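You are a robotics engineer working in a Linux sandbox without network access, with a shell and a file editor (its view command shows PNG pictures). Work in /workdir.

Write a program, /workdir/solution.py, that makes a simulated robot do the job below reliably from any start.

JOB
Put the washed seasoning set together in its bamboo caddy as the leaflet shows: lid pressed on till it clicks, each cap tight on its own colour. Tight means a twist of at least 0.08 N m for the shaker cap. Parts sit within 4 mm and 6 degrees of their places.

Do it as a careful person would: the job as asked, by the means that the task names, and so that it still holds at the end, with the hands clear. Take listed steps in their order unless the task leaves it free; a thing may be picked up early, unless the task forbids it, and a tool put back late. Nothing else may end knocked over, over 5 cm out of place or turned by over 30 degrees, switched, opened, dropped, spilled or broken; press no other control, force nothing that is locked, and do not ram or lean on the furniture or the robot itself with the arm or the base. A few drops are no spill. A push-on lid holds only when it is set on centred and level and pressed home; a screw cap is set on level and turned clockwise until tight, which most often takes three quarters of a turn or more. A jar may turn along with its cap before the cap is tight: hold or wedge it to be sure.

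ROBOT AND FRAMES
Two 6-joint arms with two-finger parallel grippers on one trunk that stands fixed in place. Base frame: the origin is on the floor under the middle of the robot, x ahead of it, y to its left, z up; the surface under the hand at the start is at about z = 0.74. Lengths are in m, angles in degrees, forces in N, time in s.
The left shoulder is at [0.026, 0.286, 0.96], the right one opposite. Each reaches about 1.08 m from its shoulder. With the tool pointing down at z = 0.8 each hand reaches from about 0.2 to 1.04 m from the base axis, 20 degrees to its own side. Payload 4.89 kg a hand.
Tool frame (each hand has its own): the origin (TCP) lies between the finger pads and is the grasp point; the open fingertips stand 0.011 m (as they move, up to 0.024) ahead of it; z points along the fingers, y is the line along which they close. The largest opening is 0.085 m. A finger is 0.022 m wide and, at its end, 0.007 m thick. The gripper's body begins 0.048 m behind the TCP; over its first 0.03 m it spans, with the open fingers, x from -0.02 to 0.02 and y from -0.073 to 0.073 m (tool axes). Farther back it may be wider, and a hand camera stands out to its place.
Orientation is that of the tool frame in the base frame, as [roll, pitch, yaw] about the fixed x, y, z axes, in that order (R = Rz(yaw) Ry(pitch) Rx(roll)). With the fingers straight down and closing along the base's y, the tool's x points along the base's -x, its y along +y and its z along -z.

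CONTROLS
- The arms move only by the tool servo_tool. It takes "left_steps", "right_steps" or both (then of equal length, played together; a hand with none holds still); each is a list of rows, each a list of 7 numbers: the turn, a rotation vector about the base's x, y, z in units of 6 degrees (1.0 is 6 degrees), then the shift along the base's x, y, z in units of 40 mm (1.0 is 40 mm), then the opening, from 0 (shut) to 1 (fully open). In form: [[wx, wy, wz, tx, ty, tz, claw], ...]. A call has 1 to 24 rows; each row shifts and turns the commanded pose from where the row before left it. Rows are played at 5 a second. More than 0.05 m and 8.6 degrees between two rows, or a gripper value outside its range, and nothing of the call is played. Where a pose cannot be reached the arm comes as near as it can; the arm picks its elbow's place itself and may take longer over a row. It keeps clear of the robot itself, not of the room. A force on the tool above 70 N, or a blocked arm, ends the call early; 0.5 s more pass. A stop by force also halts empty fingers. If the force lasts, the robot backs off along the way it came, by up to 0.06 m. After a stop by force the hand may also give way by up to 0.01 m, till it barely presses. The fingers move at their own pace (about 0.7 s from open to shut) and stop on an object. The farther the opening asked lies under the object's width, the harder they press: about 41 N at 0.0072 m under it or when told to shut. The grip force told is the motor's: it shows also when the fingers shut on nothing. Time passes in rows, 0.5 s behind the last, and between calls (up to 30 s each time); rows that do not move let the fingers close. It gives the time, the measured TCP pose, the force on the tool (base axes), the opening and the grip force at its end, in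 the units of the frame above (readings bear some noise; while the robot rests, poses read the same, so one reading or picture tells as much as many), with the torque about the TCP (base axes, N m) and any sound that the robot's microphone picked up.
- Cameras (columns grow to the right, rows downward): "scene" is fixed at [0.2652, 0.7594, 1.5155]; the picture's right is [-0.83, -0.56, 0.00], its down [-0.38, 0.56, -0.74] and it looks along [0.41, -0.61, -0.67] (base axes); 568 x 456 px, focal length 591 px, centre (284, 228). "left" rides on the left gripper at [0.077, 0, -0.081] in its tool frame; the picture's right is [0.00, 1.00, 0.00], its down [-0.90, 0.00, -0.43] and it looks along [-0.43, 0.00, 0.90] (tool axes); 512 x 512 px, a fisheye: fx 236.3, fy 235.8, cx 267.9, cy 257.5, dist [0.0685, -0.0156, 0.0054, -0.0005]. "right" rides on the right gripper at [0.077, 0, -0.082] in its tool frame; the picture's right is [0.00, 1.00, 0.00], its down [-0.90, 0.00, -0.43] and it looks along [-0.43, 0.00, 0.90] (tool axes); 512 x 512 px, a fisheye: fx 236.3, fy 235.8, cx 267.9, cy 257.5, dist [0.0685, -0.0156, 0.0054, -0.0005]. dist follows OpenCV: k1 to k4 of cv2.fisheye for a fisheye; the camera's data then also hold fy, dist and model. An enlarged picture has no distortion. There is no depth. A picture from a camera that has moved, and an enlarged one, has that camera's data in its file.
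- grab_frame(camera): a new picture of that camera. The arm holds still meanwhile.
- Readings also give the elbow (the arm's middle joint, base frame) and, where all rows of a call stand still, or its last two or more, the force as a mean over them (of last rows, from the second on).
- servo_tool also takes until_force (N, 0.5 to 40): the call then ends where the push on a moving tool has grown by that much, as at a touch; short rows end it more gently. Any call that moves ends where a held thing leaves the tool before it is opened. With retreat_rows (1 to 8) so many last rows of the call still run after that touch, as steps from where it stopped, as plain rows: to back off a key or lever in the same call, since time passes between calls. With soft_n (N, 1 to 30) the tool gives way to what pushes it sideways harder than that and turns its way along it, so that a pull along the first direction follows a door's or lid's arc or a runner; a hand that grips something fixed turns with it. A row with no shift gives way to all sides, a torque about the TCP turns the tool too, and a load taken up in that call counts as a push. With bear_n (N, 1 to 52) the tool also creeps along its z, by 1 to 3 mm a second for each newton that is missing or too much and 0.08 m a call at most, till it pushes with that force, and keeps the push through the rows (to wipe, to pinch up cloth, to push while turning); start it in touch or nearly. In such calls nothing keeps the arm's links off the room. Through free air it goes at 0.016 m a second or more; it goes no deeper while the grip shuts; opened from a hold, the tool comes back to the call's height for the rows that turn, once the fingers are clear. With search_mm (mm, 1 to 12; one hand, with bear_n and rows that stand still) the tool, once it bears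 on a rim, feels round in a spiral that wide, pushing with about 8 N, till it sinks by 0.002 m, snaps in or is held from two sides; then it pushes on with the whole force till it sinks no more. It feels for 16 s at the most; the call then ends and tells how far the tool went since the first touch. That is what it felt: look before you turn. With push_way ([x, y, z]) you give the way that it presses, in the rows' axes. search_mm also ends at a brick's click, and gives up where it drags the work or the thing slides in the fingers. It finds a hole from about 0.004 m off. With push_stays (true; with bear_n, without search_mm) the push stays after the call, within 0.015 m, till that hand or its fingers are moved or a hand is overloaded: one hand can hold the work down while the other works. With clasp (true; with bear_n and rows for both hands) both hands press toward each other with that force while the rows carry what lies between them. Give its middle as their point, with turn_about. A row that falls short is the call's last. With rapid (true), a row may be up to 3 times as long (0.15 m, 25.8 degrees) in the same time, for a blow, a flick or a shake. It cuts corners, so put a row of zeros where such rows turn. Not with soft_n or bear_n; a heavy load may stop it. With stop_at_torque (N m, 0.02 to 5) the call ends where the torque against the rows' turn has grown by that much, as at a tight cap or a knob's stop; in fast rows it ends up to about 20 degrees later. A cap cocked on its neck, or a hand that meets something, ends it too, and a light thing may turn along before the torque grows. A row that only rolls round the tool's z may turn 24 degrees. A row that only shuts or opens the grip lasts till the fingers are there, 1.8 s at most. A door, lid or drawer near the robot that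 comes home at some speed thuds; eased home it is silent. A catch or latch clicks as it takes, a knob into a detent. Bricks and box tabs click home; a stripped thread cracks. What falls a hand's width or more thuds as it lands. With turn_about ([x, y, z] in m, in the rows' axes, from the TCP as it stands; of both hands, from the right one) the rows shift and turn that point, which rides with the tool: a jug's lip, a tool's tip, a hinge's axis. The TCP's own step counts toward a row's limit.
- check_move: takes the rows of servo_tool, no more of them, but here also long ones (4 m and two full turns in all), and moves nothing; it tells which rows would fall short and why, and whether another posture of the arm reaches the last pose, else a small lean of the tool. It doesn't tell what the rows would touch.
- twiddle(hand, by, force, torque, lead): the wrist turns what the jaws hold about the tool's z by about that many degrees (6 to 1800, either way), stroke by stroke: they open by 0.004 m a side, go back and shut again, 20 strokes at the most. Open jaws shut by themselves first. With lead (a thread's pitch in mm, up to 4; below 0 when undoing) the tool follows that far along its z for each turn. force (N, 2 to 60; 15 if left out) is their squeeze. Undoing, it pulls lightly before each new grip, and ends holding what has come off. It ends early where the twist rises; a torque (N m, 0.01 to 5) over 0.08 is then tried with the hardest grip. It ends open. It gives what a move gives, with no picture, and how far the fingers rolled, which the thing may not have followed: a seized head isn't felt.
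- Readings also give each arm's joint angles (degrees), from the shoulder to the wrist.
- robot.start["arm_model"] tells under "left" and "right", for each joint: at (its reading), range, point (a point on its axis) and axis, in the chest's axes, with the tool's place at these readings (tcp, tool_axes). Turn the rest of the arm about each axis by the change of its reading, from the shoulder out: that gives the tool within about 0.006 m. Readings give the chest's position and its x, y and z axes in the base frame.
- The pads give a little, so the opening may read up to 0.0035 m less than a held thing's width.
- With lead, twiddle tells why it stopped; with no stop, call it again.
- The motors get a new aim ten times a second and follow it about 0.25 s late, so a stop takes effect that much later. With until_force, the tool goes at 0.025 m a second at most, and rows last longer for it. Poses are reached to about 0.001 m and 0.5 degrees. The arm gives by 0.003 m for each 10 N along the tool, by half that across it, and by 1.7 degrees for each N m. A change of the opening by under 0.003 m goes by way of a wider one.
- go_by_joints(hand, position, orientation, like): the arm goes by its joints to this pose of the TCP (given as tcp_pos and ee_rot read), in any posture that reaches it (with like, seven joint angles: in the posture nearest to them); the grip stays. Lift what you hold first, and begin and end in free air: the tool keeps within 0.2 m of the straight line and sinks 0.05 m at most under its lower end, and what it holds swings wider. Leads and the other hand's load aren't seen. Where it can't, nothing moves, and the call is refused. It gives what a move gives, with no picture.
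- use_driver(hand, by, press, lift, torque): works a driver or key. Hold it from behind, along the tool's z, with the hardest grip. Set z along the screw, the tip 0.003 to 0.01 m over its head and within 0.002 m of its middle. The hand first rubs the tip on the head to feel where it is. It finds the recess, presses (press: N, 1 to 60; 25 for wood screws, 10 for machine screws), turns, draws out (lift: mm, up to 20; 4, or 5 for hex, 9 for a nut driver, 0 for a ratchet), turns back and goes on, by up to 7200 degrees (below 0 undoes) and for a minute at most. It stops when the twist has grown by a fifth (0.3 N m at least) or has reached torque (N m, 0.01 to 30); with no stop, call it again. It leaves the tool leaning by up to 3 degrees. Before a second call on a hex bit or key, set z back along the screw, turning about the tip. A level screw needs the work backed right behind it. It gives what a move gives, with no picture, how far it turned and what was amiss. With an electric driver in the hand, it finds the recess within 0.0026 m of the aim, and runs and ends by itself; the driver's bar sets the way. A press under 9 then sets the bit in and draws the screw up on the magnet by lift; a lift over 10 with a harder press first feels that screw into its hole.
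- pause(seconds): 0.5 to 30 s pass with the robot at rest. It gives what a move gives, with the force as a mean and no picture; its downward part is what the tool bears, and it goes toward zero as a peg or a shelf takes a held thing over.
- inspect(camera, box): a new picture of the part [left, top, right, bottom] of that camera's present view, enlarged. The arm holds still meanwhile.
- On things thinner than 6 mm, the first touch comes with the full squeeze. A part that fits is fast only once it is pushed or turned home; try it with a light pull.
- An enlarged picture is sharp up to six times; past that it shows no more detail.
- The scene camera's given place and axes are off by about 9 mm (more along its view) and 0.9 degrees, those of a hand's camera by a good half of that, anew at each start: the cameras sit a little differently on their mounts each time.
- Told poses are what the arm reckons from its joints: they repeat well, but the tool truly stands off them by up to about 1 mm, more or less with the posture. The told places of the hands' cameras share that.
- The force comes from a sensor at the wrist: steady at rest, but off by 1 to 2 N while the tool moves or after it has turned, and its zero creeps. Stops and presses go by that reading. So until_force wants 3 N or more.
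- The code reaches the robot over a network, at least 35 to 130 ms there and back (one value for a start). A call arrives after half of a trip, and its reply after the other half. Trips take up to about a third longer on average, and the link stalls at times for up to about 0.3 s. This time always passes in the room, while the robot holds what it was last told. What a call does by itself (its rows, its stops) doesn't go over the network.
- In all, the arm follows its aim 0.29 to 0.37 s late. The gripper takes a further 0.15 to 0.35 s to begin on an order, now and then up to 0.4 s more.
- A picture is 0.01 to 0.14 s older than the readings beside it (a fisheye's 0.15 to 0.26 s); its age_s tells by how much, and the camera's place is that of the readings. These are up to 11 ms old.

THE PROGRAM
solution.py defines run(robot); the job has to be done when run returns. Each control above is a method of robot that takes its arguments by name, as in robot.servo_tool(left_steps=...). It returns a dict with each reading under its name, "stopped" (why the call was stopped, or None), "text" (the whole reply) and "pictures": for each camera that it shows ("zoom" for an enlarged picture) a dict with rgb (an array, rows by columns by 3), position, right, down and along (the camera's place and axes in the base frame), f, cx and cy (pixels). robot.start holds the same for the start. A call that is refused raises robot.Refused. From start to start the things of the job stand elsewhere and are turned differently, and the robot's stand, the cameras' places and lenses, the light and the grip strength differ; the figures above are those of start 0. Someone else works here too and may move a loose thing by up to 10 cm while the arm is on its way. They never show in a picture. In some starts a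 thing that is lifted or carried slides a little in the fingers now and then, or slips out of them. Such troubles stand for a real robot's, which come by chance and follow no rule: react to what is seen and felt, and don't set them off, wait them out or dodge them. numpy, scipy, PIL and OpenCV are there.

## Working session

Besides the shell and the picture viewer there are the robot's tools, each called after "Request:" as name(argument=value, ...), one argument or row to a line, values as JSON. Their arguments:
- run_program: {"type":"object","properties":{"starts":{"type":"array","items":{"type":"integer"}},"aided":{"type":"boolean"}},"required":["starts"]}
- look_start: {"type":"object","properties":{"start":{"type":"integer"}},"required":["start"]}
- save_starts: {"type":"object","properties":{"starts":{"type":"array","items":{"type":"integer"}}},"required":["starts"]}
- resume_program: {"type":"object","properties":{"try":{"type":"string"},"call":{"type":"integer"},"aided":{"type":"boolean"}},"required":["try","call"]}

Start 0 reads:
t: 0.0
left_tcp_pos: [0.6128, 0.1415, 1.064]
left_ee_rot: [-180.0, -0.1, 179.9]
left_ft_force: [0.0, 0.0, 0.0]
left_ft_torque: [0.0, 0.0, 0.0]
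left_opening: 0.0852
left_grip_force: 0.1
left_joint angles: [14.3, 16.1, 0.0, 83.0, 99.1, 90.0, 14.2]
left_elbow: [0.1721, 0.384, 1.3679]
right_tcp_pos: [0.649, -0.3818, 1.0205]
right_ee_rot: [-179.9, 0.1, -180.0]
right_ft_force: [0.0, 0.0, 0.0]
right_ft_torque: [0.0, 0.0, 0.0]
right_opening: 0.0852
right_grip_force: 0.0
right_joint angles: [-9.4, 13.4, 0.0, 93.0, 106.5, 90.1, -9.4]
right_elbow: [0.1579, -0.429, 1.373]
chest position: [0.0002, 0.0, 0.96]
chest axes: [[1.0, 0.0, 0.0], [0.0, 1.0, 0.0], [0.0, 0.0, 1.0]]
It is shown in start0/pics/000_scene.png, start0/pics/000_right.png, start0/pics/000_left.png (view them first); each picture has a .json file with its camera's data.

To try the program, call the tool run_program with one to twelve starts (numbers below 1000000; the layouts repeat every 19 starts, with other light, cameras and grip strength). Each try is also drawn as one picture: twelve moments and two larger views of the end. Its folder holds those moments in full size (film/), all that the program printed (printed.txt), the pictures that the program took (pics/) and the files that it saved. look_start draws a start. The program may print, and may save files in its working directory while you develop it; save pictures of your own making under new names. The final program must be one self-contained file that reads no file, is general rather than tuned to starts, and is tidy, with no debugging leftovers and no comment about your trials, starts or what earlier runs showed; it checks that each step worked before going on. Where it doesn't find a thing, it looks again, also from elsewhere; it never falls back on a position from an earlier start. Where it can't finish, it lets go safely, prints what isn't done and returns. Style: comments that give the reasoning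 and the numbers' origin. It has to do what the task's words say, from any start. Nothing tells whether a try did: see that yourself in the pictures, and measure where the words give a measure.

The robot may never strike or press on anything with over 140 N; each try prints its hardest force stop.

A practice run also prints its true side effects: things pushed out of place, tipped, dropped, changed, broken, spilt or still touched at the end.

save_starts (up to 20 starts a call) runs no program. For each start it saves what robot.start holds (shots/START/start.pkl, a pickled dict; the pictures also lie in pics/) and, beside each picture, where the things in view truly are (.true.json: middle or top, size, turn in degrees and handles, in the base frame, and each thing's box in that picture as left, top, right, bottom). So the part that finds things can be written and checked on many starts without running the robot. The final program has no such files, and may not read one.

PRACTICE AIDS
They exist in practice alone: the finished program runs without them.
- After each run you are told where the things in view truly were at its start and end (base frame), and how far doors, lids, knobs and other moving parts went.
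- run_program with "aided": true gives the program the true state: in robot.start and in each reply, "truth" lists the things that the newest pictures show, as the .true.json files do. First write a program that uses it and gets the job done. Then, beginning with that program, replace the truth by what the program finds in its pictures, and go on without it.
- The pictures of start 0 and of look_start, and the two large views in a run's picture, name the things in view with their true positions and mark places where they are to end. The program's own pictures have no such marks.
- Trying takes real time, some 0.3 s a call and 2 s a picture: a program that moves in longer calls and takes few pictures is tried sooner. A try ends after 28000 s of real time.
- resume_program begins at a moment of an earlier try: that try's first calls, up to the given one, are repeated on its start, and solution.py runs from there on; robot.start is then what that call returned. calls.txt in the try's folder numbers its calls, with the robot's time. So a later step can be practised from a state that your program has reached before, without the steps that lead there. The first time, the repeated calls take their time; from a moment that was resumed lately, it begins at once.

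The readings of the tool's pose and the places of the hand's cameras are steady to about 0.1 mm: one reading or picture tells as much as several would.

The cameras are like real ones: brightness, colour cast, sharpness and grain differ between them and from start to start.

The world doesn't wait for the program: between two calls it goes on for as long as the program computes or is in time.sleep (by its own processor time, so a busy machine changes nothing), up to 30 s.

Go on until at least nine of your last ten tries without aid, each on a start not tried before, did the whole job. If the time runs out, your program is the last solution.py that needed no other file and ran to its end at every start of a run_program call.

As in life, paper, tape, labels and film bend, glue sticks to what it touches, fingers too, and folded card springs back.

```bash
cd /workdir; ls -laR . | head -50; cat start0/pics/*.json; nproc; free -g; python3 -V
```

```text
.:
total 16
drwxr-xr-x  4 agent agent 4096 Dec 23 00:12 .
drwxr-xr-x 22 root  root  4096 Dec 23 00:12 ..
drwxr-xr-x  2 agent agent 4096 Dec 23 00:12 pics
drwxr-xr-x  3 agent agent 4096 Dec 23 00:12 start0

./pics:
total 8
drwxr-xr-x 2 agent agent 4096 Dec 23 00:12 .
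drwxr-xr-x 4 agent agent 4096 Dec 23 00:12 ..

./start0:
total 12
drwxr-xr-x 3 agent agent 4096 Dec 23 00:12 .
drwxr-xr-x 4 agent agent 4096 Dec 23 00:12 ..
drwxr-xr-x 2 agent agent 4096 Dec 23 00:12 pics

./start0/pics:
total 1156
drwxr-xr-x 2 agent agent   4096 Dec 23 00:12 .
drwxr-xr-x 3 agent agent   4096 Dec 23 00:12 ..
-rw-r--r-- 1 agent agent    272 Jan  1  1970 000_left.json
-rw-r--r-- 1 agent agent 366585 Jan  1  1970 000_left.png
-rw-r--r-- 1 agent agent    275 Jan  1  1970 000_right.json
-rw-r--r-- 1 agent agent 377592 Jan  1  1970 000_right.png
-rw-r--r-- 1 agent agent    195 Jan  1  1970 000_scene.json
-rw-r--r-- 1 agent agent 413006 Jan  1  1970 000_scene.png
{"position": [0.5366, 0.1414, 1.1449], "right": [-0.0008, 1.0, 0.0013], "down": [0.9032, 0.0001, 0.4294], "along": [0.4294, 0.0015, -0.9031], "f": 236.3, "cx": 267.9, "cy": 257.5, "fy": 235.8, "dist": [0.0685, -0.0156, 0.0054, -0.0005], "model": "fisheye", "age_s": 0.241}{"position": [0.5713, -0.3817, 1.1022], "right": [-0.0025, 1.0, -0.0016], "down": [0.9022, 0.0029, 0.4312], "along": [0.4312, -0.0003, -0.9022], "f": 236.3, "cx": 267.9, "cy": 257.5, "fy": 235.8, "dist": [0.0685, -0.0156, 0.0054, -0.0005], "model": "fisheye", "age_s": 0.246}{"position": [0.2652, 0.7594, 1.5155], "right": [-0.8298, -0.558, 0.0], "down": [-0.3765, 0.56, -0.738], "along": [0.4118, -0.6124, -0.6748], "f": 591.4, "cx": 284.0, "cy": 228.0, "age_s": 0.072}2
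               total        used        free      shared  buff/cache   available
Mem:               3           0           3           0           0           3
Swap:              0           0           0
Python 3.13.15
```

View /workdir/start0/pics/000_scene.png

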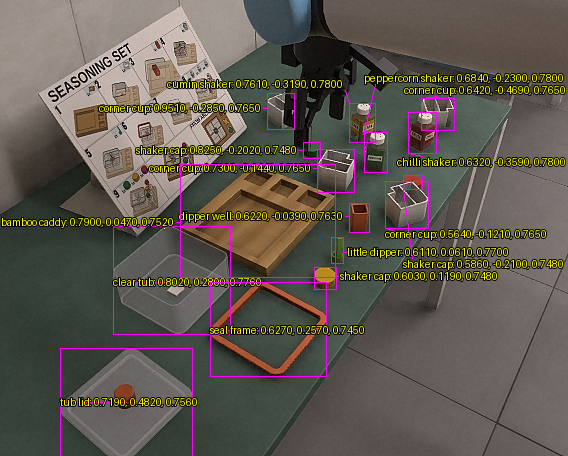

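View /workdir/start0/pics/000_right.png

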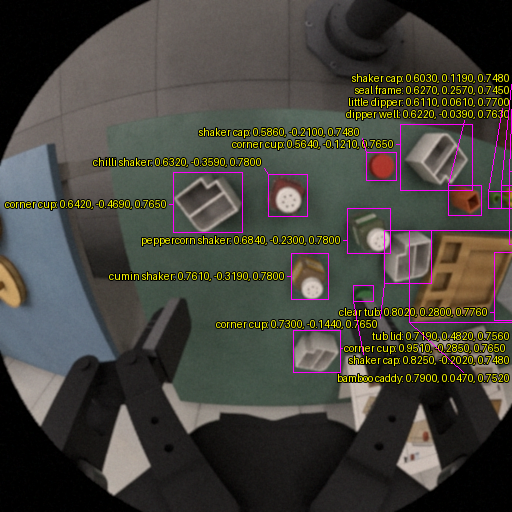

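View /workdir/start0/pics/000_left.png

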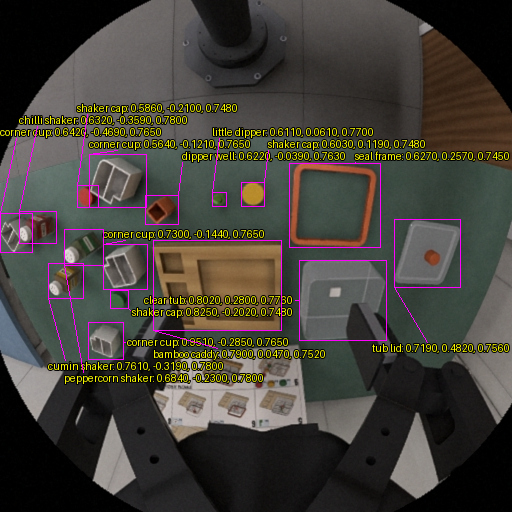

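Request:
save_starts(
  starts=[0,1,2,3,4,5,6,7,8,9,10,11,12,13,14,15,16,17,18],
)

```text
shots/0: start.pkl, pics/000_scene.true.json, pics/000_right.true.json, pics/000_left.true.json
shots/1: start.pkl, pics/000_scene.true.json, pics/000_right.true.json, pics/000_left.true.json
shots/2: start.pkl, pics/000_scene.true.json, pics/000_right.true.json, pics/000_left.true.json
shots/3: start.pkl, pics/000_scene.true.json, pics/000_right.true.json, pics/000_left.true.json
shots/4: start.pkl, pics/000_scene.true.json, pics/000_right.true.json, pics/000_left.true.json
shots/5: start.pkl, pics/000_scene.true.json, pics/000_right.true.json, pics/000_left.true.json
shots/6: start.pkl, pics/000_scene.true.json, pics/000_right.true.json, pics/000_left.true.json
shots/7: start.pkl, pics/000_scene.true.json, pics/000_right.true.json, pics/000_left.true.json
shots/8: start.pkl, pics/000_scene.true.json, pics/000_right.true.json, pics/000_left.true.json
shots/9: start.pkl, pics/000_scene.true.json, pics/000_right.true.json, pics/000_left.true.json
shots/10: start.pkl, pics/000_scene.true.json, pics/000_right.true.json, pics/000_left.true.json
shots/11: start.pkl, pics/000_scene.true.json, pics/000_right.true.json, pics/000_left.true.json
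shots/12: start.pkl, pics/000_scene.true.json, pics/000_right.true.json, pics/000_left.true.json
shots/13: start.pkl, pics/000_scene.true.json, pics/000_right.true.json, pics/000_left.true.json
shots/14: start.pkl, pics/000_scene.true.json, pics/000_right.true.json, pics/000_left.true.json
shots/15: start.pkl, pics/000_scene.true.json, pics/000_right.true.json, pics/000_left.true.json
shots/16: start.pkl, pics/000_scene.true.json, pics/000_right.true.json, pics/000_left.true.json
shots/17: start.pkl, pics/000_scene.true.json, pics/000_right.true.json, pics/000_left.true.json
shots/18: start.pkl, pics/000_scene.true.json, pics/000_right.true.json, pics/000_left.true.json
```

Request:
look_start(
  start=1,
)

```text
t: 0.0
left_tcp_pos: [0.6172, 0.2229, 1.0497]
left_ee_rot: [-180.0, 0.0, -180.0]
left_ft_force: [0.0, 0.0, 0.0]
left_ft_torque: [0.0, 0.0, 0.0]
left_opening: 0.0851
left_grip_force: 0.1
left_joint angles: [6.4, 12.6, 0.0, 89.7, 102.3, 90.0, 6.4]
left_elbow: [0.1509, 0.4029, 1.375]
right_tcp_pos: [0.6127, -0.2256, 1.0038]
right_ee_rot: [180.0, 0.0, 180.0]
right_ft_force: [0.0, 0.0, 0.0]
right_ft_torque: [0.0, 0.0, 0.0]
right_opening: 0.0851
right_grip_force: 0.1
right_joint angles: [6.1, 13.5, 0.0, 95.4, 109.0, 90.0, 6.2]
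right_elbow: [0.1579, -0.402, 1.3729]
chest position: [0.0, -0.0002, 0.9601]
chest axes: [[1.0, 0.0, 0.0], [0.0, 1.0, 0.0], [0.0, 0.0, 1.0]]
pictures: runs/002_start1/pics/000_scene.png, runs/002_start1/pics/000_right.png, runs/002_start1/pics/000_left.png
```

```bash
cd /workdir; ls -R shots/0; cat shots/0/pics/000_scene.true.json; echo; python3 -c "
import pickle
d=pickle.load(open('shots/0/start.pkl','rb'))
for k,v in d.items():
    if k=='pictures':
        for c,p in v.items(): print(c,{a:(b if a!='rgb' else b.shape) for a,b in p.items()})
    else: print(k,':',v)
"; pip list 2>/dev/null
```

```text
shots/0:
pics
start.pkl

shots/0/pics:
000_left.json
000_left.png
000_left.true.json
000_right.json
000_right.png
000_right.true.json
000_scene.json
000_scene.png
000_scene.true.json
{"time_s": 0.0, "things": [{"name": "clear tub", "centre": [0.802, 0.28, 0.776], "size": [0.14, 0.14, 0.072], "yaw": 180.0, "tilt": 0, "foot_top_z": [0.74, 0.812], "box": [113, 226, 230, 334]}, {"name": "dipper well", "centre": [0.622, -0.039, 0.763], "size": [0.029, 0.029, 0.046], "yaw": 126.0, "tilt": 0, "foot_top_z": [0.74, 0.786], "box": [349, 203, 369, 232]}, {"name": "corner cup", "centre": [0.564, -0.121, 0.765], "size": [0.065, 0.065, 0.05], "yaw": 146.0, "tilt": 0, "foot_top_z": [0.74, 0.79], "box": [385, 181, 428, 228]}, {"name": "corner cup", "centre": [0.642, -0.469, 0.765], "size": [0.065, 0.065, 0.05], "yaw": -57.0, "tilt": 0, "foot_top_z": [0.74, 0.79], "box": [421, 98, 454, 130]}, {"name": "corner cup", "centre": [0.73, -0.144, 0.765], "size": [0.065, 0.065, 0.05], "yaw": 11.0, "tilt": 0, "foot_top_z": [0.74, 0.79], "box": [317, 149, 354, 192]}, {"name": "corner cup", "centre": [0.951, -0.285, 0.765], "size": [0.065, 0.065, 0.05], "yaw": -19.0, "tilt": 0, "foot_top_z": [0.74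, 0.79], "box": [267, 93, 294, 129]}, {"name": "little dipper", "centre": [0.611, 0.061, 0.77], "size": [0.02, 0.02, 0.06], "yaw": 145.0, "tilt": 0, "foot_top_z": [0.74, 0.8], "box": [331, 237, 343, 263]}, {"name": "seal frame", "centre": [0.627, 0.257, 0.745], "size": [0.144, 0.144, 0.01], "yaw": -92.0, "tilt": 0, "foot_top_z": [0.74, 0.75], "box": [210, 282, 326, 376]}, {"name": "chilli shaker", "centre": [0.632, -0.359, 0.78], "size": [0.042, 0.042, 0.081], "yaw": 163.0, "tilt": 0, "foot_top_z": [0.74, 0.821], "box": [408, 112, 436, 153]}, {"name": "cumin shaker", "centre": [0.761, -0.319, 0.78], "size": [0.042, 0.042, 0.081], "yaw": 66.0, "tilt": 0, "foot_top_z": [0.74, 0.821], "box": [349, 103, 375, 142]}, {"name": "peppercorn shaker", "centre": [0.684, -0.23, 0.78], "size": [0.042, 0.042, 0.081], "yaw": -66.0, "tilt": 0, "foot_top_z": [0.74, 0.821], "box": [364, 132, 387, 172]}, {"name": "tub lid", "centre": [0.719, 0.482, 0.756], "size": [0.14, 0.14, 0.033], "yaw": -5.0, "tilt": 0, "foot_top_z": [0.74, 0.773], "box": [60, 348, 192, 456]}, {"name": "shaker cap", "centre": [0.586, -0.21, 0.748], "size": [0.037, 0.037, 0.017], "yaw": 61.0, "tilt": 0, "foot_top_z": [0.74, 0.757], "box": [403, 175, 422, 189]}, {"name": "shaker cap", "centre": [0.603, 0.119, 0.748], "size": [0.037, 0.037, 0.017], "yaw": 46.0, "tilt": 0, "foot_top_z": [0.74, 0.757], "box": [314, 267, 336, 289]}, {"name": "shaker cap", "centre": [0.825, -0.202, 0.748], "size": [0.037, 0.037, 0.017], "yaw": 31.0, "tilt": 0, "foot_top_z": [0.74, 0.757], "box": [303, 142, 320, 158]}, {"name": "bamboo caddy", "centre": [0.79, 0.047, 0.752], "size": [0.239, 0.196, 0.024], "yaw": -90.0, "tilt": 0, "foot_top_z": [0.74, 0.764], "box": [180, 164, 335, 277]}]}
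stopped : None
text : t: 0.0
left_tcp_pos: [0.6128, 0.1415, 1.064]
left_ee_rot: [-180.0, -0.1, 179.9]
left_ft_force: [0.0, 0.0, 0.0]
left_ft_torque: [0.0, 0.0, 0.0]
left_opening: 0.0852
left_grip_force: 0.1
left_joint angles: [14.3, 16.1, 0.0, 83.0, 99.1, 90.0, 14.2]
left_elbow: [0.1721, 0.384, 1.3679]
right_tcp_pos: [0.649, -0.3818, 1.0205]
right_ee_rot: [-179.9, 0.1, -180.0]
right_ft_force: [0.0, 0.0, 0.0]
right_ft_torque: [0.0, 0.0, 0.0]
right_opening: 0.0852
right_grip_force: 0.0
right_joint angles: [-9.4, 13.4, 0.0, 93.0, 106.5, 90.1, -9.4]
right_elbow: [0.1579, -0.429, 1.373]
chest position: [0.0002, 0.0, 0.96]
chest axes: [[1.0, 0.0, 0.0], [0.0, 1.0, 0.0], [0.0, 0.0, 1.0]]
t : 0.0
left_tcp_pos : [0.6128, 0.1415, 1.064]
left_ee_rot : [-180.0, -0.1, 179.9]
left_ft_force : [0.0, 0.0, 0.0]
left_ft_torque : [0.0, 0.0, 0.0]
left_opening : 0.0852
left_grip_force : 0.1
left_joint angles : [14.3, 16.1, 0.0, 83.0, 99.1, 90.0, 14.2]
left_elbow : [0.1721, 0.384, 1.3679]
right_tcp_pos : [0.649, -0.3818, 1.0205]
right_ee_rot : [-179.9, 0.1, -180.0]
right_ft_force : [0.0, 0.0, 0.0]
right_ft_torque : [0.0, 0.0, 0.0]
right_opening : 0.0852
right_grip_force : 0.0
right_joint angles : [-9.4, 13.4, 0.0, 93.0, 106.5, 90.1, -9.4]
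right_elbow : [0.1579, -0.429, 1.373]
chest position : [0.0002, 0.0, 0.96]
chest axes : [[1.0, 0.0, 0.0], [0.0, 1.0, 0.0], [0.0, 0.0, 1.0]]
scene {'position': array([0.2652, 0.7594, 1.5155]), 'right': array([-0.8298, -0.558 ,  0.    ]), 'down': array([-0.3765,  0.56  , -0.738 ]), 'along': array([ 0.4118, -0.6124, -0.6748]), 'f': 591.4, 'cx': 284.0, 'cy': 228.0, 'age_s': 0.072, 'rgb': (456, 568, 3)}
right {'position': array([ 0.5713, -0.3817,  1.1022]), 'right': array([-0.0025,  1.    , -0.0016]), 'down': array([0.9022, 0.0029, 0.4312]), 'along': array([ 4.312e-01, -3.000e-04, -9.022e-01]), 'f': 236.3, 'cx': 267.9, 'cy': 257.5, 'fy': 235.8, 'dist': array([ 0.0685, -0.0156,  0.0054, -0.0005]), 'model': 'fisheye', 'age_s': 0.246, 'rgb': (512, 512, 3)}
left {'position': array([0.5366, 0.1414, 1.1449]), 'right': array([-8.0e-04,  1.0e+00,  1.3e-03]), 'down': array([9.032e-01, 1.000e-04, 4.294e-01]), 'along': array([ 0.4294,  0.0015, -0.9031]), 'f': 236.3, 'cx': 267.9, 'cy': 257.5, 'fy': 235.8, 'dist': array([ 0.0685, -0.0156,  0.0054, -0.0005]), 'model': 'fisheye', 'age_s': 0.241, 'rgb': (512, 512, 3)}
arm_model : {'left': {'at': [14.25, 16.07, 0.0, 83.04, 99.06, 90.01, 14.2], 'range': [[-170.0, 170.0], [-95.0, 112.0], [0.0, 0.0], [2.0, 164.0], [-66.0, 273.0], [-170.0, 170.0], [-175.0, 175.0]], 'point': [[0.06, 0.42, 0.0], [0.026, 0.2862, 0.0], [0.026, 0.2862, 0.0], [0.1723, 0.3842, 0.4084], [0.5475, 0.289, 0.3463], [0.5162, 0.1659, 0.3463], [0.613, 0.1413, 0.2462]], 'axis': [[0.0, 0.0, -1.0], [0.2462, 0.9692, 0.0], [0.0, 0.0, 0.0], [0.2462, 0.9692, 0.0], [-0.2462, -0.9692, 0.0], [0.9692, -0.2462, -0.001], [0.0009, -0.0005, 1.0]], 'slides': [False, False, False, False, False, False, False], 'tcp': [0.6129, 0.1414, 0.1041], 'tool_axes': [[-1.0, 0.001, 0.0009], [0.001, 1.0, 0.0005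], [-0.0009, 0.0005, -1.0]]}, 'right': {'at': [-9.37, 13.4, 0.0, 93.04, 106.52, 90.12, -9.41], 'range': [[-170.0, 170.0], [-95.0, 112.0], [0.0, 0.0], [2.0, 164.0], [-66.0, 273.0], [-170.0, 170.0], [-175.0, 175.0]], 'point': [[0.06, -0.42, 0.0], [0.0825, -0.2838, 0.0], [0.0825, -0.2838, 0.0], [0.1583, -0.4291, 0.4134], [0.5293, -0.4903, 0.3025], [0.55, -0.365, 0.3025], [0.6487, -0.3815, 0.2026]], 'axis': [[0.0, 0.0, 1.0], [0.1628, 0.9867, 0.0], [0.0, 0.0, 0.0], [0.1628, 0.9867, 0.0], [-0.1628, -0.9867, 0.0], [-0.9867, 0.1628, -0.0015], [0.0011, -0.0022, -1.0]], 'slides': [False, False, False, False, False, False, False], 'tcp': [0.6489, -0.3818, 0.0606], 'tool_axes': [[-1.0, -0.0007, -0.0011], [-0.0007, 1.0, -0.0022], [0.0011, -0.0022, -1.0]]}}
```

View /workdir/runs/002_start1/pics/000_scene.png

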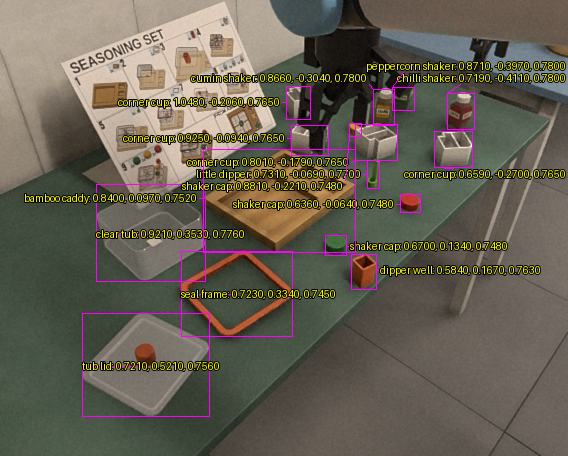

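```bash
cd /workdir; cat > solution.py <<'EOF'
import numpy as np
def run(robot):
    r=robot.inspect(camera='scene',box=[30,0,270,240])
    print(r['text']); print({k:(v if k!='rgb' else v.shape) for k,v in r['pictures']['zoom'].items()})
    for b in ([40,60,135,155],[110,20,205,115],[160,0,255,95],[70,130,165,225],[130,90,225,185],[180,70,275,165],[180,150,340,290],[105,220,235,340],[55,340,195,456],[205,275,335,380],[310,140,430,260],[300,220,370,295],[340,90,460,180]):
        r=robot.inspect(camera='scene',box=b)
        print(r['text']); print({k:(v if k!='rgb' else v.shape) for k,v in r['pictures']['zoom'].items()})
    for b in ([145,215,290,345],[285,250,395,350],[385,210,470,295],[280,155,385,255],[75,145,185,230],[195,165,275,225]):
        r=robot.inspect(camera='left',box=b)
        print(r['text']); print({k:(v if k!='rgb' else v.shape) for k,v in r['pictures']['zoom'].items()})
    print(r.keys())
    print(r.get('truth'))
EOF
python3 - <<'EOF'
import json
for s in range(19):
    T={}
    for c in ('scene','left','right'):
        for t in json.load(open(f'/workdir/shots/{s}/pics/000_{c}.true.json'))['things']:
            T[(t['name'],tuple(t['centre']))]=t
    print('---',s,len(T))
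    for k in sorted(T):
        t=T[k]; print('  ',t['name'],t['centre'],t['size'],t['yaw'],t['tilt'], {a:b for a,b in t.items() if a not in('name','centre','size','yaw','tilt','box','foot_top_z')})
EOF
```

```text
--- 0 16
   bamboo caddy [0.79, 0.047, 0.752] [0.239, 0.196, 0.024] -90.0 0 {}
   chilli shaker [0.632, -0.359, 0.78] [0.042, 0.042, 0.081] 163.0 0 {}
   clear tub [0.802, 0.28, 0.776] [0.14, 0.14, 0.072] 180.0 0 {}
   corner cup [0.564, -0.121, 0.765] [0.065, 0.065, 0.05] 146.0 0 {}
   corner cup [0.642, -0.469, 0.765] [0.065, 0.065, 0.05] -57.0 0 {}
   corner cup [0.73, -0.144, 0.765] [0.065, 0.065, 0.05] 11.0 0 {}
   corner cup [0.951, -0.285, 0.765] [0.065, 0.065, 0.05] -19.0 0 {}
   cumin shaker [0.761, -0.319, 0.78] [0.042, 0.042, 0.081] 66.0 0 {}
   dipper well [0.622, -0.039, 0.763] [0.029, 0.029, 0.046] 126.0 0 {}
   little dipper [0.611, 0.061, 0.77] [0.02, 0.02, 0.06] 145.0 0 {}
   peppercorn shaker [0.684, -0.23, 0.78] [0.042, 0.042, 0.081] -66.0 0 {}
   seal frame [0.627, 0.257, 0.745] [0.144, 0.144, 0.01] -92.0 0 {}
   shaker cap [0.586, -0.21, 0.748] [0.037, 0.037, 0.017] 61.0 0 {}
   shaker cap [0.603, 0.119, 0.748] [0.037, 0.037, 0.017] 46.0 0 {}
   shaker cap [0.825, -0.202, 0.748] [0.037, 0.037, 0.017] 31.0 0 {}
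   tub lid [0.719, 0.482, 0.756] [0.14, 0.14, 0.033] -5.0 0 {}
--- 1 16
   bamboo caddy [0.84, 0.097, 0.752] [0.239, 0.196, 0.024] -90.0 0 {}
   chilli shaker [0.719, -0.411, 0.78] [0.042, 0.042, 0.081] -102.0 0 {}
   clear tub [0.921, 0.353, 0.776] [0.14, 0.14, 0.072] -94.0 0 {}
   corner cup [0.659, -0.27, 0.765] [0.065, 0.065, 0.05] 137.0 0 {}
   corner cup [0.801, -0.179, 0.765] [0.065, 0.065, 0.05] -109.0 0 {}
   corner cup [0.925, -0.094, 0.765] [0.065, 0.065, 0.05] -70.0 0 {}
   corner cup [1.048, -0.206, 0.765] [0.065, 0.065, 0.05] 155.0 0 {}
   cumin shaker [0.866, -0.304, 0.78] [0.042, 0.042, 0.081] 119.0 0 {}
   dipper well [0.584, 0.167, 0.763] [0.029, 0.029, 0.046] -106.0 0 {}
   little dipper [0.731, -0.069, 0.77] [0.02, 0.02, 0.06] -88.0 0 {}
   peppercorn shaker [0.871, -0.397, 0.78] [0.042, 0.042, 0.081] 109.0 0 {}
   seal frame [0.723, 0.334, 0.745] [0.144, 0.144, 0.01] 83.0 0 {}
   shaker cap [0.636, -0.064, 0.748] [0.037, 0.037, 0.017] 18.0 0 {}
   shaker cap [0.67, 0.134, 0.748] [0.037, 0.037, 0.017] -172.0 0 {}
   shaker cap [0.881, -0.221, 0.748] [0.037, 0.037, 0.017] 5.0 0 {}
   tub lid [0.721, 0.521, 0.756] [0.14, 0.14, 0.033] -77.0 0 {}
--- 2 16
   bamboo caddy [0.84, -0.003, 0.752] [0.239, 0.196, 0.024] -90.0 0 {}
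   chilli shaker [0.677, -0.486, 0.78] [0.042, 0.042, 0.081] -5.0 0 {}
   clear tub [0.875, 0.246, 0.776] [0.14, 0.14, 0.072] -95.0 0 {}
   corner cup [0.607, -0.103, 0.765] [0.065, 0.065, 0.05] -40.0 0 {}
   corner cup [0.674, -0.356, 0.765] [0.065, 0.065, 0.05] 12.0 0 {}
   corner cup [0.834, -0.296, 0.765] [0.065, 0.065, 0.05] 114.0 0 {}
   corner cup [0.872, -0.187, 0.765] [0.065, 0.065, 0.05] -108.0 0 {}
   cumin shaker [0.954, -0.428, 0.78] [0.042, 0.042, 0.081] 86.0 0 {}
   dipper well [0.791, -0.168, 0.763] [0.029, 0.029, 0.046] -68.0 0 {}
   little dipper [0.584, -0.271, 0.77] [0.02, 0.02, 0.06] 178.0 0 {}
   peppercorn shaker [0.783, -0.377, 0.78] [0.042, 0.042, 0.081] -177.0 0 {}
   seal frame [0.653, 0.109, 0.745] [0.144, 0.144, 0.01] 91.0 0 {}
   shaker cap [0.612, -0.012, 0.748] [0.037, 0.037, 0.017] -124.0 0 {}
   shaker cap [0.689, -0.207, 0.748] [0.037, 0.037, 0.017] 4.0 0 {}
   shaker cap [0.958, -0.258, 0.748] [0.037, 0.037, 0.017] -111.0 0 {}
   tub lid [0.859, 0.448, 0.756] [0.14, 0.14, 0.033] 35.0 0 {}
--- 3 16
   bamboo caddy [0.84, 0.047, 0.752] [0.239, 0.196, 0.024] -90.0 0 {}
   chilli shaker [0.688, -0.052, 0.78] [0.042, 0.042, 0.081] 24.0 0 {}
   clear tub [0.952, 0.296, 0.776] [0.14, 0.14, 0.072] 86.0 0 {}
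   corner cup [0.735, -0.176, 0.765] [0.065, 0.065, 0.05] 106.0 0 {}
   corner cup [0.849, -0.237, 0.765] [0.065, 0.065, 0.05] -110.0 0 {}
   corner cup [0.887, -0.474, 0.765] [0.065, 0.065, 0.05] -62.0 0 {}
   corner cup [0.983, -0.22, 0.765] [0.065, 0.065, 0.05] 99.0 0 {}
   cumin shaker [0.724, -0.345, 0.78] [0.042, 0.042, 0.081] -163.0 0 {}
   dipper well [0.826, 0.238, 0.763] [0.029, 0.029, 0.046] 103.0 0 {}
   little dipper [0.834, -0.127, 0.77] [0.02, 0.02, 0.06] 174.0 0 {}
   peppercorn shaker [0.805, -0.364, 0.78] [0.042, 0.042, 0.081] -31.0 0 {}
   seal frame [0.704, 0.268, 0.745] [0.144, 0.144, 0.01] 99.0 0 {}
   shaker cap [0.602, -0.031, 0.748] [0.037, 0.037, 0.017] 103.0 0 {}
   shaker cap [0.63, -0.146, 0.748] [0.037, 0.037, 0.017] 166.0 0 {}
   shaker cap [0.881, -0.133, 0.748] [0.037, 0.037, 0.017] -7.0 0 {}
   tub lid [0.798, 0.477, 0.756] [0.14, 0.14, 0.033] -97.0 0 {}
--- 4 16
   bamboo caddy [0.79, -0.053, 0.752] [0.239, 0.196, 0.024] -90.0 0 {}
   chilli shaker [0.637, -0.566, 0.78] [0.042, 0.042, 0.081] -98.0 0 {}
   clear tub [0.863, 0.169, 0.776] [0.14, 0.14, 0.072] -101.0 0 {}
   corner cup [0.652, -0.356, 0.765] [0.065, 0.065, 0.05] 87.0 0 {}
   corner cup [0.778, -0.407, 0.765] [0.065, 0.065, 0.05] 6.0 0 {}
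   corner cup [0.856, -0.538, 0.765] [0.065, 0.065, 0.05] 156.0 0 {}
   corner cup [0.948, -0.355, 0.765] [0.065, 0.065, 0.05] 115.0 0 {}
   cumin shaker [0.651, -0.44, 0.78] [0.042, 0.042, 0.081] 157.0 0 {}
   dipper well [0.859, -0.208, 0.763] [0.029, 0.029, 0.046] 91.0 0 {}
   little dipper [0.86, -0.278, 0.77] [0.02, 0.02, 0.06] 10.0 0 {}
   peppercorn shaker [0.725, -0.255, 0.78] [0.042, 0.042, 0.081] -135.0 0 {}
   seal frame [0.648, 0.229, 0.745] [0.144, 0.144, 0.01] -135.0 0 {}
   shaker cap [0.58, -0.459, 0.748] [0.037, 0.037, 0.017] -136.0 0 {}
   shaker cap [0.647, -0.264, 0.748] [0.037, 0.037, 0.017] -8.0 0 {}
   shaker cap [0.93, -0.261, 0.748] [0.037, 0.037, 0.017] -21.0 0 {}
   tub lid [0.738, 0.432, 0.756] [0.14, 0.14, 0.033] 77.0 0 {}
--- 5 16
   bamboo caddy [0.79, 0.147, 0.752] [0.239, 0.196, 0.024] -90.0 0 {}
   chilli shaker [0.614, -0.311, 0.78] [0.042, 0.042, 0.081] -159.0 0 {}
   clear tub [0.845, 0.407, 0.776] [0.14, 0.14, 0.072] -177.0 0 {}
   corner cup [0.724, -0.144, 0.765] [0.065, 0.065, 0.05] -83.0 0 {}
   corner cup [0.785, -0.041, 0.765] [0.065, 0.065, 0.05] -16.0 0 {}
   corner cup [0.814, -0.179, 0.765] [0.065, 0.065, 0.05] 171.0 0 {}
   corner cup [0.918, -0.184, 0.765] [0.065, 0.065, 0.05] 37.0 0 {}
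   cumin shaker [0.909, -0.317, 0.78] [0.042, 0.042, 0.081] -170.0 0 {}
   dipper well [0.638, 0.142, 0.763] [0.029, 0.029, 0.046] -79.0 0 {}
   little dipper [0.669, -0.013, 0.77] [0.02, 0.02, 0.06] -126.0 0 {}
   peppercorn shaker [0.923, -0.066, 0.78] [0.042, 0.042, 0.081] 149.0 0 {}
   seal frame [0.638, 0.384, 0.745] [0.144, 0.144, 0.01] -15.0 0 {}
   shaker cap [0.578, -0.103, 0.748] [0.037, 0.037, 0.017] -84.0 0 {}
   shaker cap [0.726, -0.232, 0.748] [0.037, 0.037, 0.017] 68.0 0 {}
   shaker cap [0.806, -0.393, 0.748] [0.037, 0.037, 0.017] 17.0 0 {}
   tub lid [0.746, 0.632, 0.756] [0.14, 0.14, 0.033] 102.0 0 {}
--- 6 16
   bamboo caddy [0.79, 0.147, 0.752] [0.239, 0.196, 0.024] -90.0 0 {}
   chilli shaker [0.799, -0.203, 0.78] [0.042, 0.042, 0.081] -100.0 0 {}
   clear tub [0.872, 0.402, 0.776] [0.14, 0.14, 0.072] -86.0 0 {}
   corner cup [0.693, -0.141, 0.765] [0.065, 0.065, 0.05] -41.0 0 {}
   corner cup [0.815, -0.039, 0.765] [0.065, 0.065, 0.05] -119.0 0 {}
   corner cup [0.92, -0.053, 0.765] [0.065, 0.065, 0.05] -101.0 0 {}
   corner cup [0.963, -0.192, 0.765] [0.065, 0.065, 0.05] 40.0 0 {}
   cumin shaker [0.754, -0.299, 0.78] [0.042, 0.042, 0.081] -22.0 0 {}
   dipper well [0.66, 0.546, 0.763] [0.029, 0.029, 0.046] -168.0 0 {}
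   little dipper [0.613, 0.264, 0.77] [0.02, 0.02, 0.06] 177.0 0 {}
   peppercorn shaker [0.685, -0.253, 0.78] [0.042, 0.042, 0.081] -106.0 0 {}
   seal frame [0.654, 0.38, 0.745] [0.144, 0.144, 0.01] -101.0 0 {}
   shaker cap [0.574, -0.041, 0.748] [0.037, 0.037, 0.017] -125.0 0 {}
   shaker cap [0.579, 0.158, 0.748] [0.037, 0.037, 0.017] -157.0 0 {}
   shaker cap [0.641, -0.038, 0.748] [0.037, 0.037, 0.017] -153.0 0 {}
   tub lid [0.823, 0.614, 0.756] [0.14, 0.14, 0.033] -31.0 0 {}
--- 7 16
   bamboo caddy [0.79, -0.053, 0.752] [0.239, 0.196, 0.024] -90.0 0 {}
   chilli shaker [0.781, -0.484, 0.78] [0.042, 0.042, 0.081] 171.0 0 {}
   clear tub [0.86, 0.205, 0.776] [0.14, 0.14, 0.072] -94.0 0 {}
   corner cup [0.581, -0.485, 0.765] [0.065, 0.065, 0.05] -68.0 0 {}
   corner cup [0.709, -0.351, 0.765] [0.065, 0.065, 0.05] 107.0 0 {}
   corner cup [0.741, -0.236, 0.765] [0.065, 0.065, 0.05] 91.0 0 {}
   corner cup [0.917, -0.235, 0.765] [0.065, 0.065, 0.05] 76.0 0 {}
   cumin shaker [0.8, -0.385, 0.78] [0.042, 0.042, 0.081] 164.0 0 {}
   dipper well [0.636, -0.098, 0.763] [0.029, 0.029, 0.046] -100.0 0 {}
   little dipper [0.79, -0.319, 0.77] [0.02, 0.02, 0.06] 82.0 0 {}
   peppercorn shaker [0.897, -0.382, 0.78] [0.042, 0.042, 0.081] 133.0 0 {}
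   seal frame [0.649, 0.161, 0.745] [0.144, 0.144, 0.01] -91.0 0 {}
   shaker cap [0.568, -0.124, 0.748] [0.037, 0.037, 0.017] 136.0 0 {}
   shaker cap [0.601, -0.308, 0.748] [0.037, 0.037, 0.017] -33.0 0 {}
   shaker cap [0.65, -0.025, 0.748] [0.037, 0.037, 0.017] -32.0 0 {}
   tub lid [0.774, 0.438, 0.756] [0.14, 0.14, 0.033] -133.0 0 {}
--- 8 15
   chilli shaker [1.024, -0.426, 0.78] [0.042, 0.042, 0.081] -43.0 0 {}
   clear tub [0.976, 0.323, 0.776] [0.14, 0.14, 0.072] 137.0 0 {}
   corner cup [0.651, -0.148, 0.765] [0.065, 0.065, 0.05] 91.0 0 {}
   corner cup [0.758, -0.293, 0.765] [0.065, 0.065, 0.05] -65.0 0 {}
   corner cup [0.834, -0.129, 0.765] [0.065, 0.065, 0.05] 101.0 0 {}
   corner cup [1.009, -0.256, 0.765] [0.065, 0.065, 0.05] 39.0 0 {}
   cumin shaker [0.865, -0.331, 0.78] [0.042, 0.042, 0.081] -94.0 0 {}
   dipper well [0.73, 0.067, 0.763] [0.029, 0.029, 0.046] 51.0 0 {}
   little dipper [0.748, 0.01, 0.77] [0.02, 0.02, 0.06] 140.0 0 {}
   peppercorn shaker [0.736, -0.39, 0.78] [0.042, 0.042, 0.081] -21.0 0 {}
   seal frame [0.731, 0.314, 0.745] [0.144, 0.144, 0.01] -102.0 0 {}
   shaker cap [0.671, -0.301, 0.748] [0.037, 0.037, 0.017] -156.0 0 {}
   shaker cap [0.744, -0.133, 0.748] [0.037, 0.037, 0.017] -2.0 0 {}
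   shaker cap [0.931, -0.156, 0.748] [0.037, 0.037, 0.017] -22.0 0 {}
   tub lid [0.924, 0.584, 0.756] [0.14, 0.14, 0.033] 75.0 0 {}
--- 9 16
   bamboo caddy [0.79, 0.047, 0.752] [0.239, 0.196, 0.024] -90.0 0 {}
   chilli shaker [0.845, -0.286, 0.78] [0.042, 0.042, 0.081] 41.0 0 {}
   clear tub [0.841, 0.277, 0.776] [0.14, 0.14, 0.072] -69.0 0 {}
   corner cup [0.601, -0.05, 0.765] [0.065, 0.065, 0.05] 178.0 0 {}
   corner cup [0.667, -0.328, 0.765] [0.065, 0.065, 0.05] -125.0 0 {}
   corner cup [0.682, -0.171, 0.765] [0.065, 0.065, 0.05] 11.0 0 {}
   corner cup [0.838, -0.134, 0.765] [0.065, 0.065, 0.05] 51.0 0 {}
   cumin shaker [0.953, -0.314, 0.78] [0.042, 0.042, 0.081] 27.0 0 {}
   dipper well [0.572, 0.036, 0.763] [0.029, 0.029, 0.046] 152.0 0 {}
   little dipper [0.932, 0.04, 0.77] [0.02, 0.02, 0.06] 89.0 0 {}
   peppercorn shaker [0.732, -0.495, 0.78] [0.042, 0.042, 0.081] 45.0 0 {}
   seal frame [0.633, 0.267, 0.745] [0.144, 0.144, 0.01] -89.0 0 {}
   shaker cap [0.563, -0.154, 0.748] [0.037, 0.037, 0.017] 100.0 0 {}
   shaker cap [0.581, -0.226, 0.748] [0.037, 0.037, 0.017] 67.0 0 {}
   shaker cap [0.932, -0.187, 0.748] [0.037, 0.037, 0.017] -161.0 0 {}
   tub lid [0.677, 0.475, 0.756] [0.14, 0.14, 0.033] 106.0 0 {}
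--- 10 16
   bamboo caddy [0.79, 0.147, 0.752] [0.239, 0.196, 0.024] -90.0 0 {}
   chilli shaker [0.562, -0.271, 0.78] [0.042, 0.042, 0.081] 35.0 0 {}
   clear tub [0.864, 0.399, 0.776] [0.14, 0.14, 0.072] -91.0 0 {}
   corner cup [0.687, -0.182, 0.765] [0.065, 0.065, 0.05] 46.0 0 {}
   corner cup [0.752, -0.315, 0.765] [0.065, 0.065, 0.05] -90.0 0 {}
   corner cup [0.806, -0.208, 0.765] [0.065, 0.065, 0.05] -162.0 0 {}
   corner cup [0.931, -0.074, 0.765] [0.065, 0.065, 0.05] -163.0 0 {}
   cumin shaker [0.568, -0.065, 0.78] [0.042, 0.042, 0.081] -105.0 0 {}
   dipper well [0.931, 0.013, 0.763] [0.029, 0.029, 0.046] 25.0 0 {}
   little dipper [0.653, 0.214, 0.77] [0.02, 0.02, 0.06] -170.0 0 {}
   peppercorn shaker [0.616, 0.098, 0.78] [0.042, 0.042, 0.081] -89.0 0 {}
   seal frame [0.687, 0.413, 0.745] [0.144, 0.144, 0.01] 2.0 0 {}
   shaker cap [0.593, 0.184, 0.748] [0.037, 0.037, 0.017] 18.0 0 {}
   shaker cap [0.773, -0.093, 0.748] [0.037, 0.037, 0.017] 42.0 0 {}
   shaker cap [0.933, -0.318, 0.748] [0.037, 0.037, 0.017] 178.0 0 {}
   tub lid [0.659, 0.626, 0.756] [0.14, 0.14, 0.033] -142.0 0 {}
--- 11 16
   bamboo caddy [0.79, 0.097, 0.752] [0.239, 0.196, 0.024] -90.0 0 {}
   chilli shaker [1.01, -0.186, 0.78] [0.042, 0.042, 0.081] 85.0 0 {}
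   clear tub [0.8, 0.323, 0.776] [0.14, 0.14, 0.072] -95.0 0 {}
   corner cup [0.555, -0.312, 0.765] [0.065, 0.065, 0.05] 179.0 0 {}
   corner cup [0.616, -0.142, 0.765] [0.065, 0.065, 0.05] 29.0 0 {}
   corner cup [0.822, -0.074, 0.765] [0.065, 0.065, 0.05] -85.0 0 {}
   corner cup [0.931, -0.297, 0.765] [0.065, 0.065, 0.05] -86.0 0 {}
   cumin shaker [0.652, -0.325, 0.78] [0.042, 0.042, 0.081] 24.0 0 {}
   dipper well [0.582, 0.083, 0.763] [0.029, 0.029, 0.046] 170.0 0 {}
   little dipper [0.558, -0.026, 0.77] [0.02, 0.02, 0.06] 82.0 0 {}
   peppercorn shaker [0.846, -0.413, 0.78] [0.042, 0.042, 0.081] 66.0 0 {}
   seal frame [0.604, 0.328, 0.745] [0.144, 0.144, 0.01] -92.0 0 {}
   shaker cap [0.645, -0.012, 0.748] [0.037, 0.037, 0.017] 63.0 0 {}
   shaker cap [0.735, -0.104, 0.748] [0.037, 0.037, 0.017] -77.0 0 {}
   shaker cap [0.893, -0.15, 0.748] [0.037, 0.037, 0.017] -9.0 0 {}
   tub lid [0.814, 0.555, 0.756] [0.14, 0.14, 0.033] -118.0 0 {}
--- 12 16
   bamboo caddy [0.84, 0.047, 0.752] [0.239, 0.196, 0.024] -90.0 0 {}
   chilli shaker [0.691, -0.374, 0.78] [0.042, 0.042, 0.081] 101.0 0 {}
   clear tub [0.859, 0.317, 0.776] [0.14, 0.14, 0.072] -56.0 0 {}
   corner cup [0.678, -0.156, 0.765] [0.065, 0.065, 0.05] -98.0 0 {}
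   corner cup [0.75, -0.471, 0.765] [0.065, 0.065, 0.05] 47.0 0 {}
   corner cup [0.816, -0.164, 0.765] [0.065, 0.065, 0.05] -174.0 0 {}
   corner cup [0.919, -0.16, 0.765] [0.065, 0.065, 0.05] -127.0 0 {}
   cumin shaker [0.898, -0.43, 0.78] [0.042, 0.042, 0.081] 71.0 0 {}
   dipper well [0.678, 0.033, 0.763] [0.029, 0.029, 0.046] 56.0 0 {}
   little dipper [0.728, -0.28, 0.77] [0.02, 0.02, 0.06] -133.0 0 {}
   peppercorn shaker [0.882, -0.337, 0.78] [0.042, 0.042, 0.081] -156.0 0 {}
   seal frame [0.657, 0.338, 0.745] [0.144, 0.144, 0.01] 74.0 0 {}
   shaker cap [0.629, -0.066, 0.748] [0.037, 0.037, 0.017] -91.0 0 {}
   shaker cap [0.641, -0.269, 0.748] [0.037, 0.037, 0.017] -46.0 0 {}
   shaker cap [0.814, -0.253, 0.748] [0.037, 0.037, 0.017] 53.0 0 {}
   tub lid [0.724, 0.555, 0.756] [0.14, 0.14, 0.033] -178.0 0 {}
--- 13 16
   bamboo caddy [0.79, 0.047, 0.752] [0.239, 0.196, 0.024] -90.0 0 {}
   chilli shaker [0.618, -0.345, 0.78] [0.042, 0.042, 0.081] -73.0 0 {}
   clear tub [0.787, 0.264, 0.776] [0.14, 0.14, 0.072] 90.0 0 {}
   corner cup [0.628, 0.056, 0.765] [0.065, 0.065, 0.05] -73.0 0 {}
   corner cup [0.737, -0.228, 0.765] [0.065, 0.065, 0.05] 135.0 0 {}
   corner cup [0.801, -0.443, 0.765] [0.065, 0.065, 0.05] -78.0 0 {}
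   corner cup [0.858, -0.14, 0.765] [0.065, 0.065, 0.05] -120.0 0 {}
   cumin shaker [0.636, -0.095, 0.78] [0.042, 0.042, 0.081] -104.0 0 {}
   dipper well [0.62, -0.031, 0.763] [0.029, 0.029, 0.046] -172.0 0 {}
   little dipper [0.59, -0.153, 0.77] [0.02, 0.02, 0.06] 170.0 0 {}
   peppercorn shaker [0.712, -0.385, 0.78] [0.042, 0.042, 0.081] -88.0 0 {}
   seal frame [0.603, 0.278, 0.745] [0.144, 0.144, 0.01] 76.0 0 {}
   shaker cap [0.637, -0.452, 0.748] [0.037, 0.037, 0.017] -119.0 0 {}
   shaker cap [0.722, -0.127, 0.748] [0.037, 0.037, 0.017] 132.0 0 {}
   shaker cap [0.899, -0.33, 0.748] [0.037, 0.037, 0.017] -103.0 0 {}
   tub lid [0.925, 0.47, 0.756] [0.14, 0.14, 0.033] 94.0 0 {}
--- 14 16
   bamboo caddy [0.79, 0.147, 0.752] [0.239, 0.196, 0.024] -90.0 0 {}
   chilli shaker [0.636, -0.179, 0.78] [0.042, 0.042, 0.081] 7.0 0 {}
   clear tub [0.869, 0.379, 0.776] [0.14, 0.14, 0.072] 82.0 0 {}
   corner cup [0.634, -0.364, 0.765] [0.065, 0.065, 0.05] -56.0 0 {}
   corner cup [0.734, -0.043, 0.765] [0.065, 0.065, 0.05] 172.0 0 {}
   corner cup [0.793, -0.222, 0.765] [0.065, 0.065, 0.05] 99.0 0 {}
   corner cup [0.949, -0.149, 0.765] [0.065, 0.065, 0.05] -76.0 0 {}
   cumin shaker [0.59, -0.054, 0.78] [0.042, 0.042, 0.081] 169.0 0 {}
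   dipper well [0.656, 0.079, 0.763] [0.029, 0.029, 0.046] -164.0 0 {}
   little dipper [0.642, 0.015, 0.77] [0.02, 0.02, 0.06] 126.0 0 {}
   peppercorn shaker [0.773, -0.123, 0.78] [0.042, 0.042, 0.081] -15.0 0 {}
   seal frame [0.627, 0.361, 0.745] [0.144, 0.144, 0.01] -86.0 0 {}
   shaker cap [0.576, 0.022, 0.748] [0.037, 0.037, 0.017] 175.0 0 {}
   shaker cap [0.602, 0.174, 0.748] [0.037, 0.037, 0.017] -106.0 0 {}
   shaker cap [0.708, -0.118, 0.748] [0.037, 0.037, 0.017] -16.0 0 {}
   tub lid [0.68, 0.591, 0.756] [0.14, 0.14, 0.033] -105.0 0 {}
--- 15 16
   bamboo caddy [0.89, 0.097, 0.752] [0.239, 0.196, 0.024] -90.0 0 {}
   chilli shaker [1.003, -0.308, 0.78] [0.042, 0.042, 0.081] -12.0 0 {}
   clear tub [0.915, 0.333, 0.776] [0.14, 0.14, 0.072] -14.0 0 {}
   corner cup [0.733, -0.105, 0.765] [0.065, 0.065, 0.05] 73.0 0 {}
   corner cup [0.734, 0.025, 0.765] [0.065, 0.065, 0.05] -23.0 0 {}
   corner cup [0.765, -0.418, 0.765] [0.065, 0.065, 0.05] 156.0 0 {}
   corner cup [0.804, -0.202, 0.765] [0.065, 0.065, 0.05] -176.0 0 {}
   cumin shaker [0.919, -0.223, 0.78] [0.042, 0.042, 0.081] 21.0 0 {}
   dipper well [0.725, 0.164, 0.763] [0.029, 0.029, 0.046] -163.0 0 {}
   little dipper [1.043, -0.051, 0.77] [0.02, 0.02, 0.06] -61.0 0 {}
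   peppercorn shaker [0.675, -0.294, 0.78] [0.042, 0.042, 0.081] 132.0 0 {}
   seal frame [0.72, 0.314, 0.745] [0.144, 0.144, 0.01] -97.0 0 {}
   shaker cap [0.717, -0.215, 0.748] [0.037, 0.037, 0.017] -14.0 0 {}
   shaker cap [0.788, -0.301, 0.748] [0.037, 0.037, 0.017] 43.0 0 {}
   shaker cap [0.898, -0.069, 0.748] [0.037, 0.037, 0.017] 118.0 0 {}
   tub lid [0.796, 0.556, 0.756] [0.14, 0.14, 0.033] 26.0 0 {}
--- 16 15
   chilli shaker [0.789, -0.223, 0.78] [0.042, 0.042, 0.081] -172.0 0 {}
   clear tub [0.884, 0.3, 0.776] [0.14, 0.14, 0.072] 113.0 0 {}
   corner cup [0.866, -0.194, 0.765] [0.065, 0.065, 0.05] 96.0 0 {}
   corner cup [0.901, -0.441, 0.765] [0.065, 0.065, 0.05] 46.0 0 {}
   corner cup [0.925, -0.315, 0.765] [0.065, 0.065, 0.05] -150.0 0 {}
   corner cup [0.967, -0.141, 0.765] [0.065, 0.065, 0.05] -91.0 0 {}
   cumin shaker [0.699, -0.117, 0.78] [0.042, 0.042, 0.081] -96.0 0 {}
   dipper well [0.612, -0.107, 0.763] [0.029, 0.029, 0.046] -21.0 0 {}
   little dipper [0.753, -0.151, 0.77] [0.02, 0.02, 0.06] -34.0 0 {}
   peppercorn shaker [0.776, -0.312, 0.78] [0.042, 0.042, 0.081] -163.0 0 {}
   seal frame [0.655, 0.27, 0.745] [0.144, 0.144, 0.01] -95.0 0 {}
   shaker cap [0.621, 0.151, 0.748] [0.037, 0.037, 0.017] -35.0 0 {}
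   shaker cap [0.646, -0.204, 0.748] [0.037, 0.037, 0.017] -34.0 0 {}
   shaker cap [0.721, -0.239, 0.748] [0.037, 0.037, 0.017] 116.0 0 {}
   tub lid [0.749, 0.499, 0.756] [0.14, 0.14, 0.033] 22.0 0 {}
--- 17 16
   bamboo caddy [0.79, 0.047, 0.752] [0.239, 0.196, 0.024] -90.0 0 {}
   chilli shaker [0.716, -0.403, 0.78] [0.042, 0.042, 0.081] -68.0 0 {}
   clear tub [0.805, 0.296, 0.776] [0.14, 0.14, 0.072] 79.0 0 {}
   corner cup [0.561, -0.284, 0.765] [0.065, 0.065, 0.05] 17.0 0 {}
   corner cup [0.622, -0.117, 0.765] [0.065, 0.065, 0.05] -165.0 0 {}
   corner cup [0.631, -0.022, 0.765] [0.065, 0.065, 0.05] -83.0 0 {}
   corner cup [0.833, -0.348, 0.765] [0.065, 0.065, 0.05] 116.0 0 {}
   cumin shaker [0.742, -0.224, 0.78] [0.042, 0.042, 0.081] -122.0 0 {}
   dipper well [0.615, 0.124, 0.763] [0.029, 0.029, 0.046] 105.0 0 {}
   little dipper [0.932, 0.125, 0.77] [0.02, 0.02, 0.06] 165.0 0 {}
   peppercorn shaker [0.839, -0.229, 0.78] [0.042, 0.042, 0.081] -89.0 0 {}
   seal frame [0.619, 0.293, 0.745] [0.144, 0.144, 0.01] -79.0 0 {}
   shaker cap [0.537, -0.121, 0.748] [0.037, 0.037, 0.017] -128.0 0 {}
   shaker cap [0.633, 0.055, 0.748] [0.037, 0.037, 0.017] -84.0 0 {}
   shaker cap [0.721, -0.327, 0.748] [0.037, 0.037, 0.017] -109.0 0 {}
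   tub lid [0.772, 0.493, 0.756] [0.14, 0.14, 0.033] -146.0 0 {}
--- 18 16
   bamboo caddy [0.84, 0.097, 0.752] [0.239, 0.196, 0.024] -90.0 0 {}
   chilli shaker [0.714, -0.078, 0.78] [0.042, 0.042, 0.081] 140.0 0 {}
   clear tub [0.921, 0.341, 0.776] [0.14, 0.14, 0.072] 178.0 0 {}
   corner cup [0.762, -0.304, 0.765] [0.065, 0.065, 0.05] 12.0 0 {}
   corner cup [0.875, -0.264, 0.765] [0.065, 0.065, 0.05] -25.0 0 {}
   corner cup [0.922, -0.129, 0.765] [0.065, 0.065, 0.05] 108.0 0 {}
   corner cup [1.034, -0.307, 0.765] [0.065, 0.065, 0.05] -161.0 0 {}
   cumin shaker [0.729, -0.189, 0.78] [0.042, 0.042, 0.081] -178.0 0 {}
   dipper well [0.655, 0.464, 0.763] [0.029, 0.029, 0.046] -100.0 0 {}
   little dipper [0.594, 0.101, 0.77] [0.02, 0.02, 0.06] 28.0 0 {}
   peppercorn shaker [0.627, -0.208, 0.78] [0.042, 0.042, 0.081] -129.0 0 {}
   seal frame [0.717, 0.337, 0.745] [0.144, 0.144, 0.01] -87.0 0 {}
   shaker cap [0.66, 0.117, 0.748] [0.037, 0.037, 0.017] -94.0 0 {}
   shaker cap [0.662, 0.017, 0.748] [0.037, 0.037, 0.017] -24.0 0 {}
   shaker cap [0.795, -0.165, 0.748] [0.037, 0.037, 0.017] 169.0 0 {}
   tub lid [0.787, 0.585, 0.756] [0.14, 0.14, 0.033] -163.0 0 {}
```

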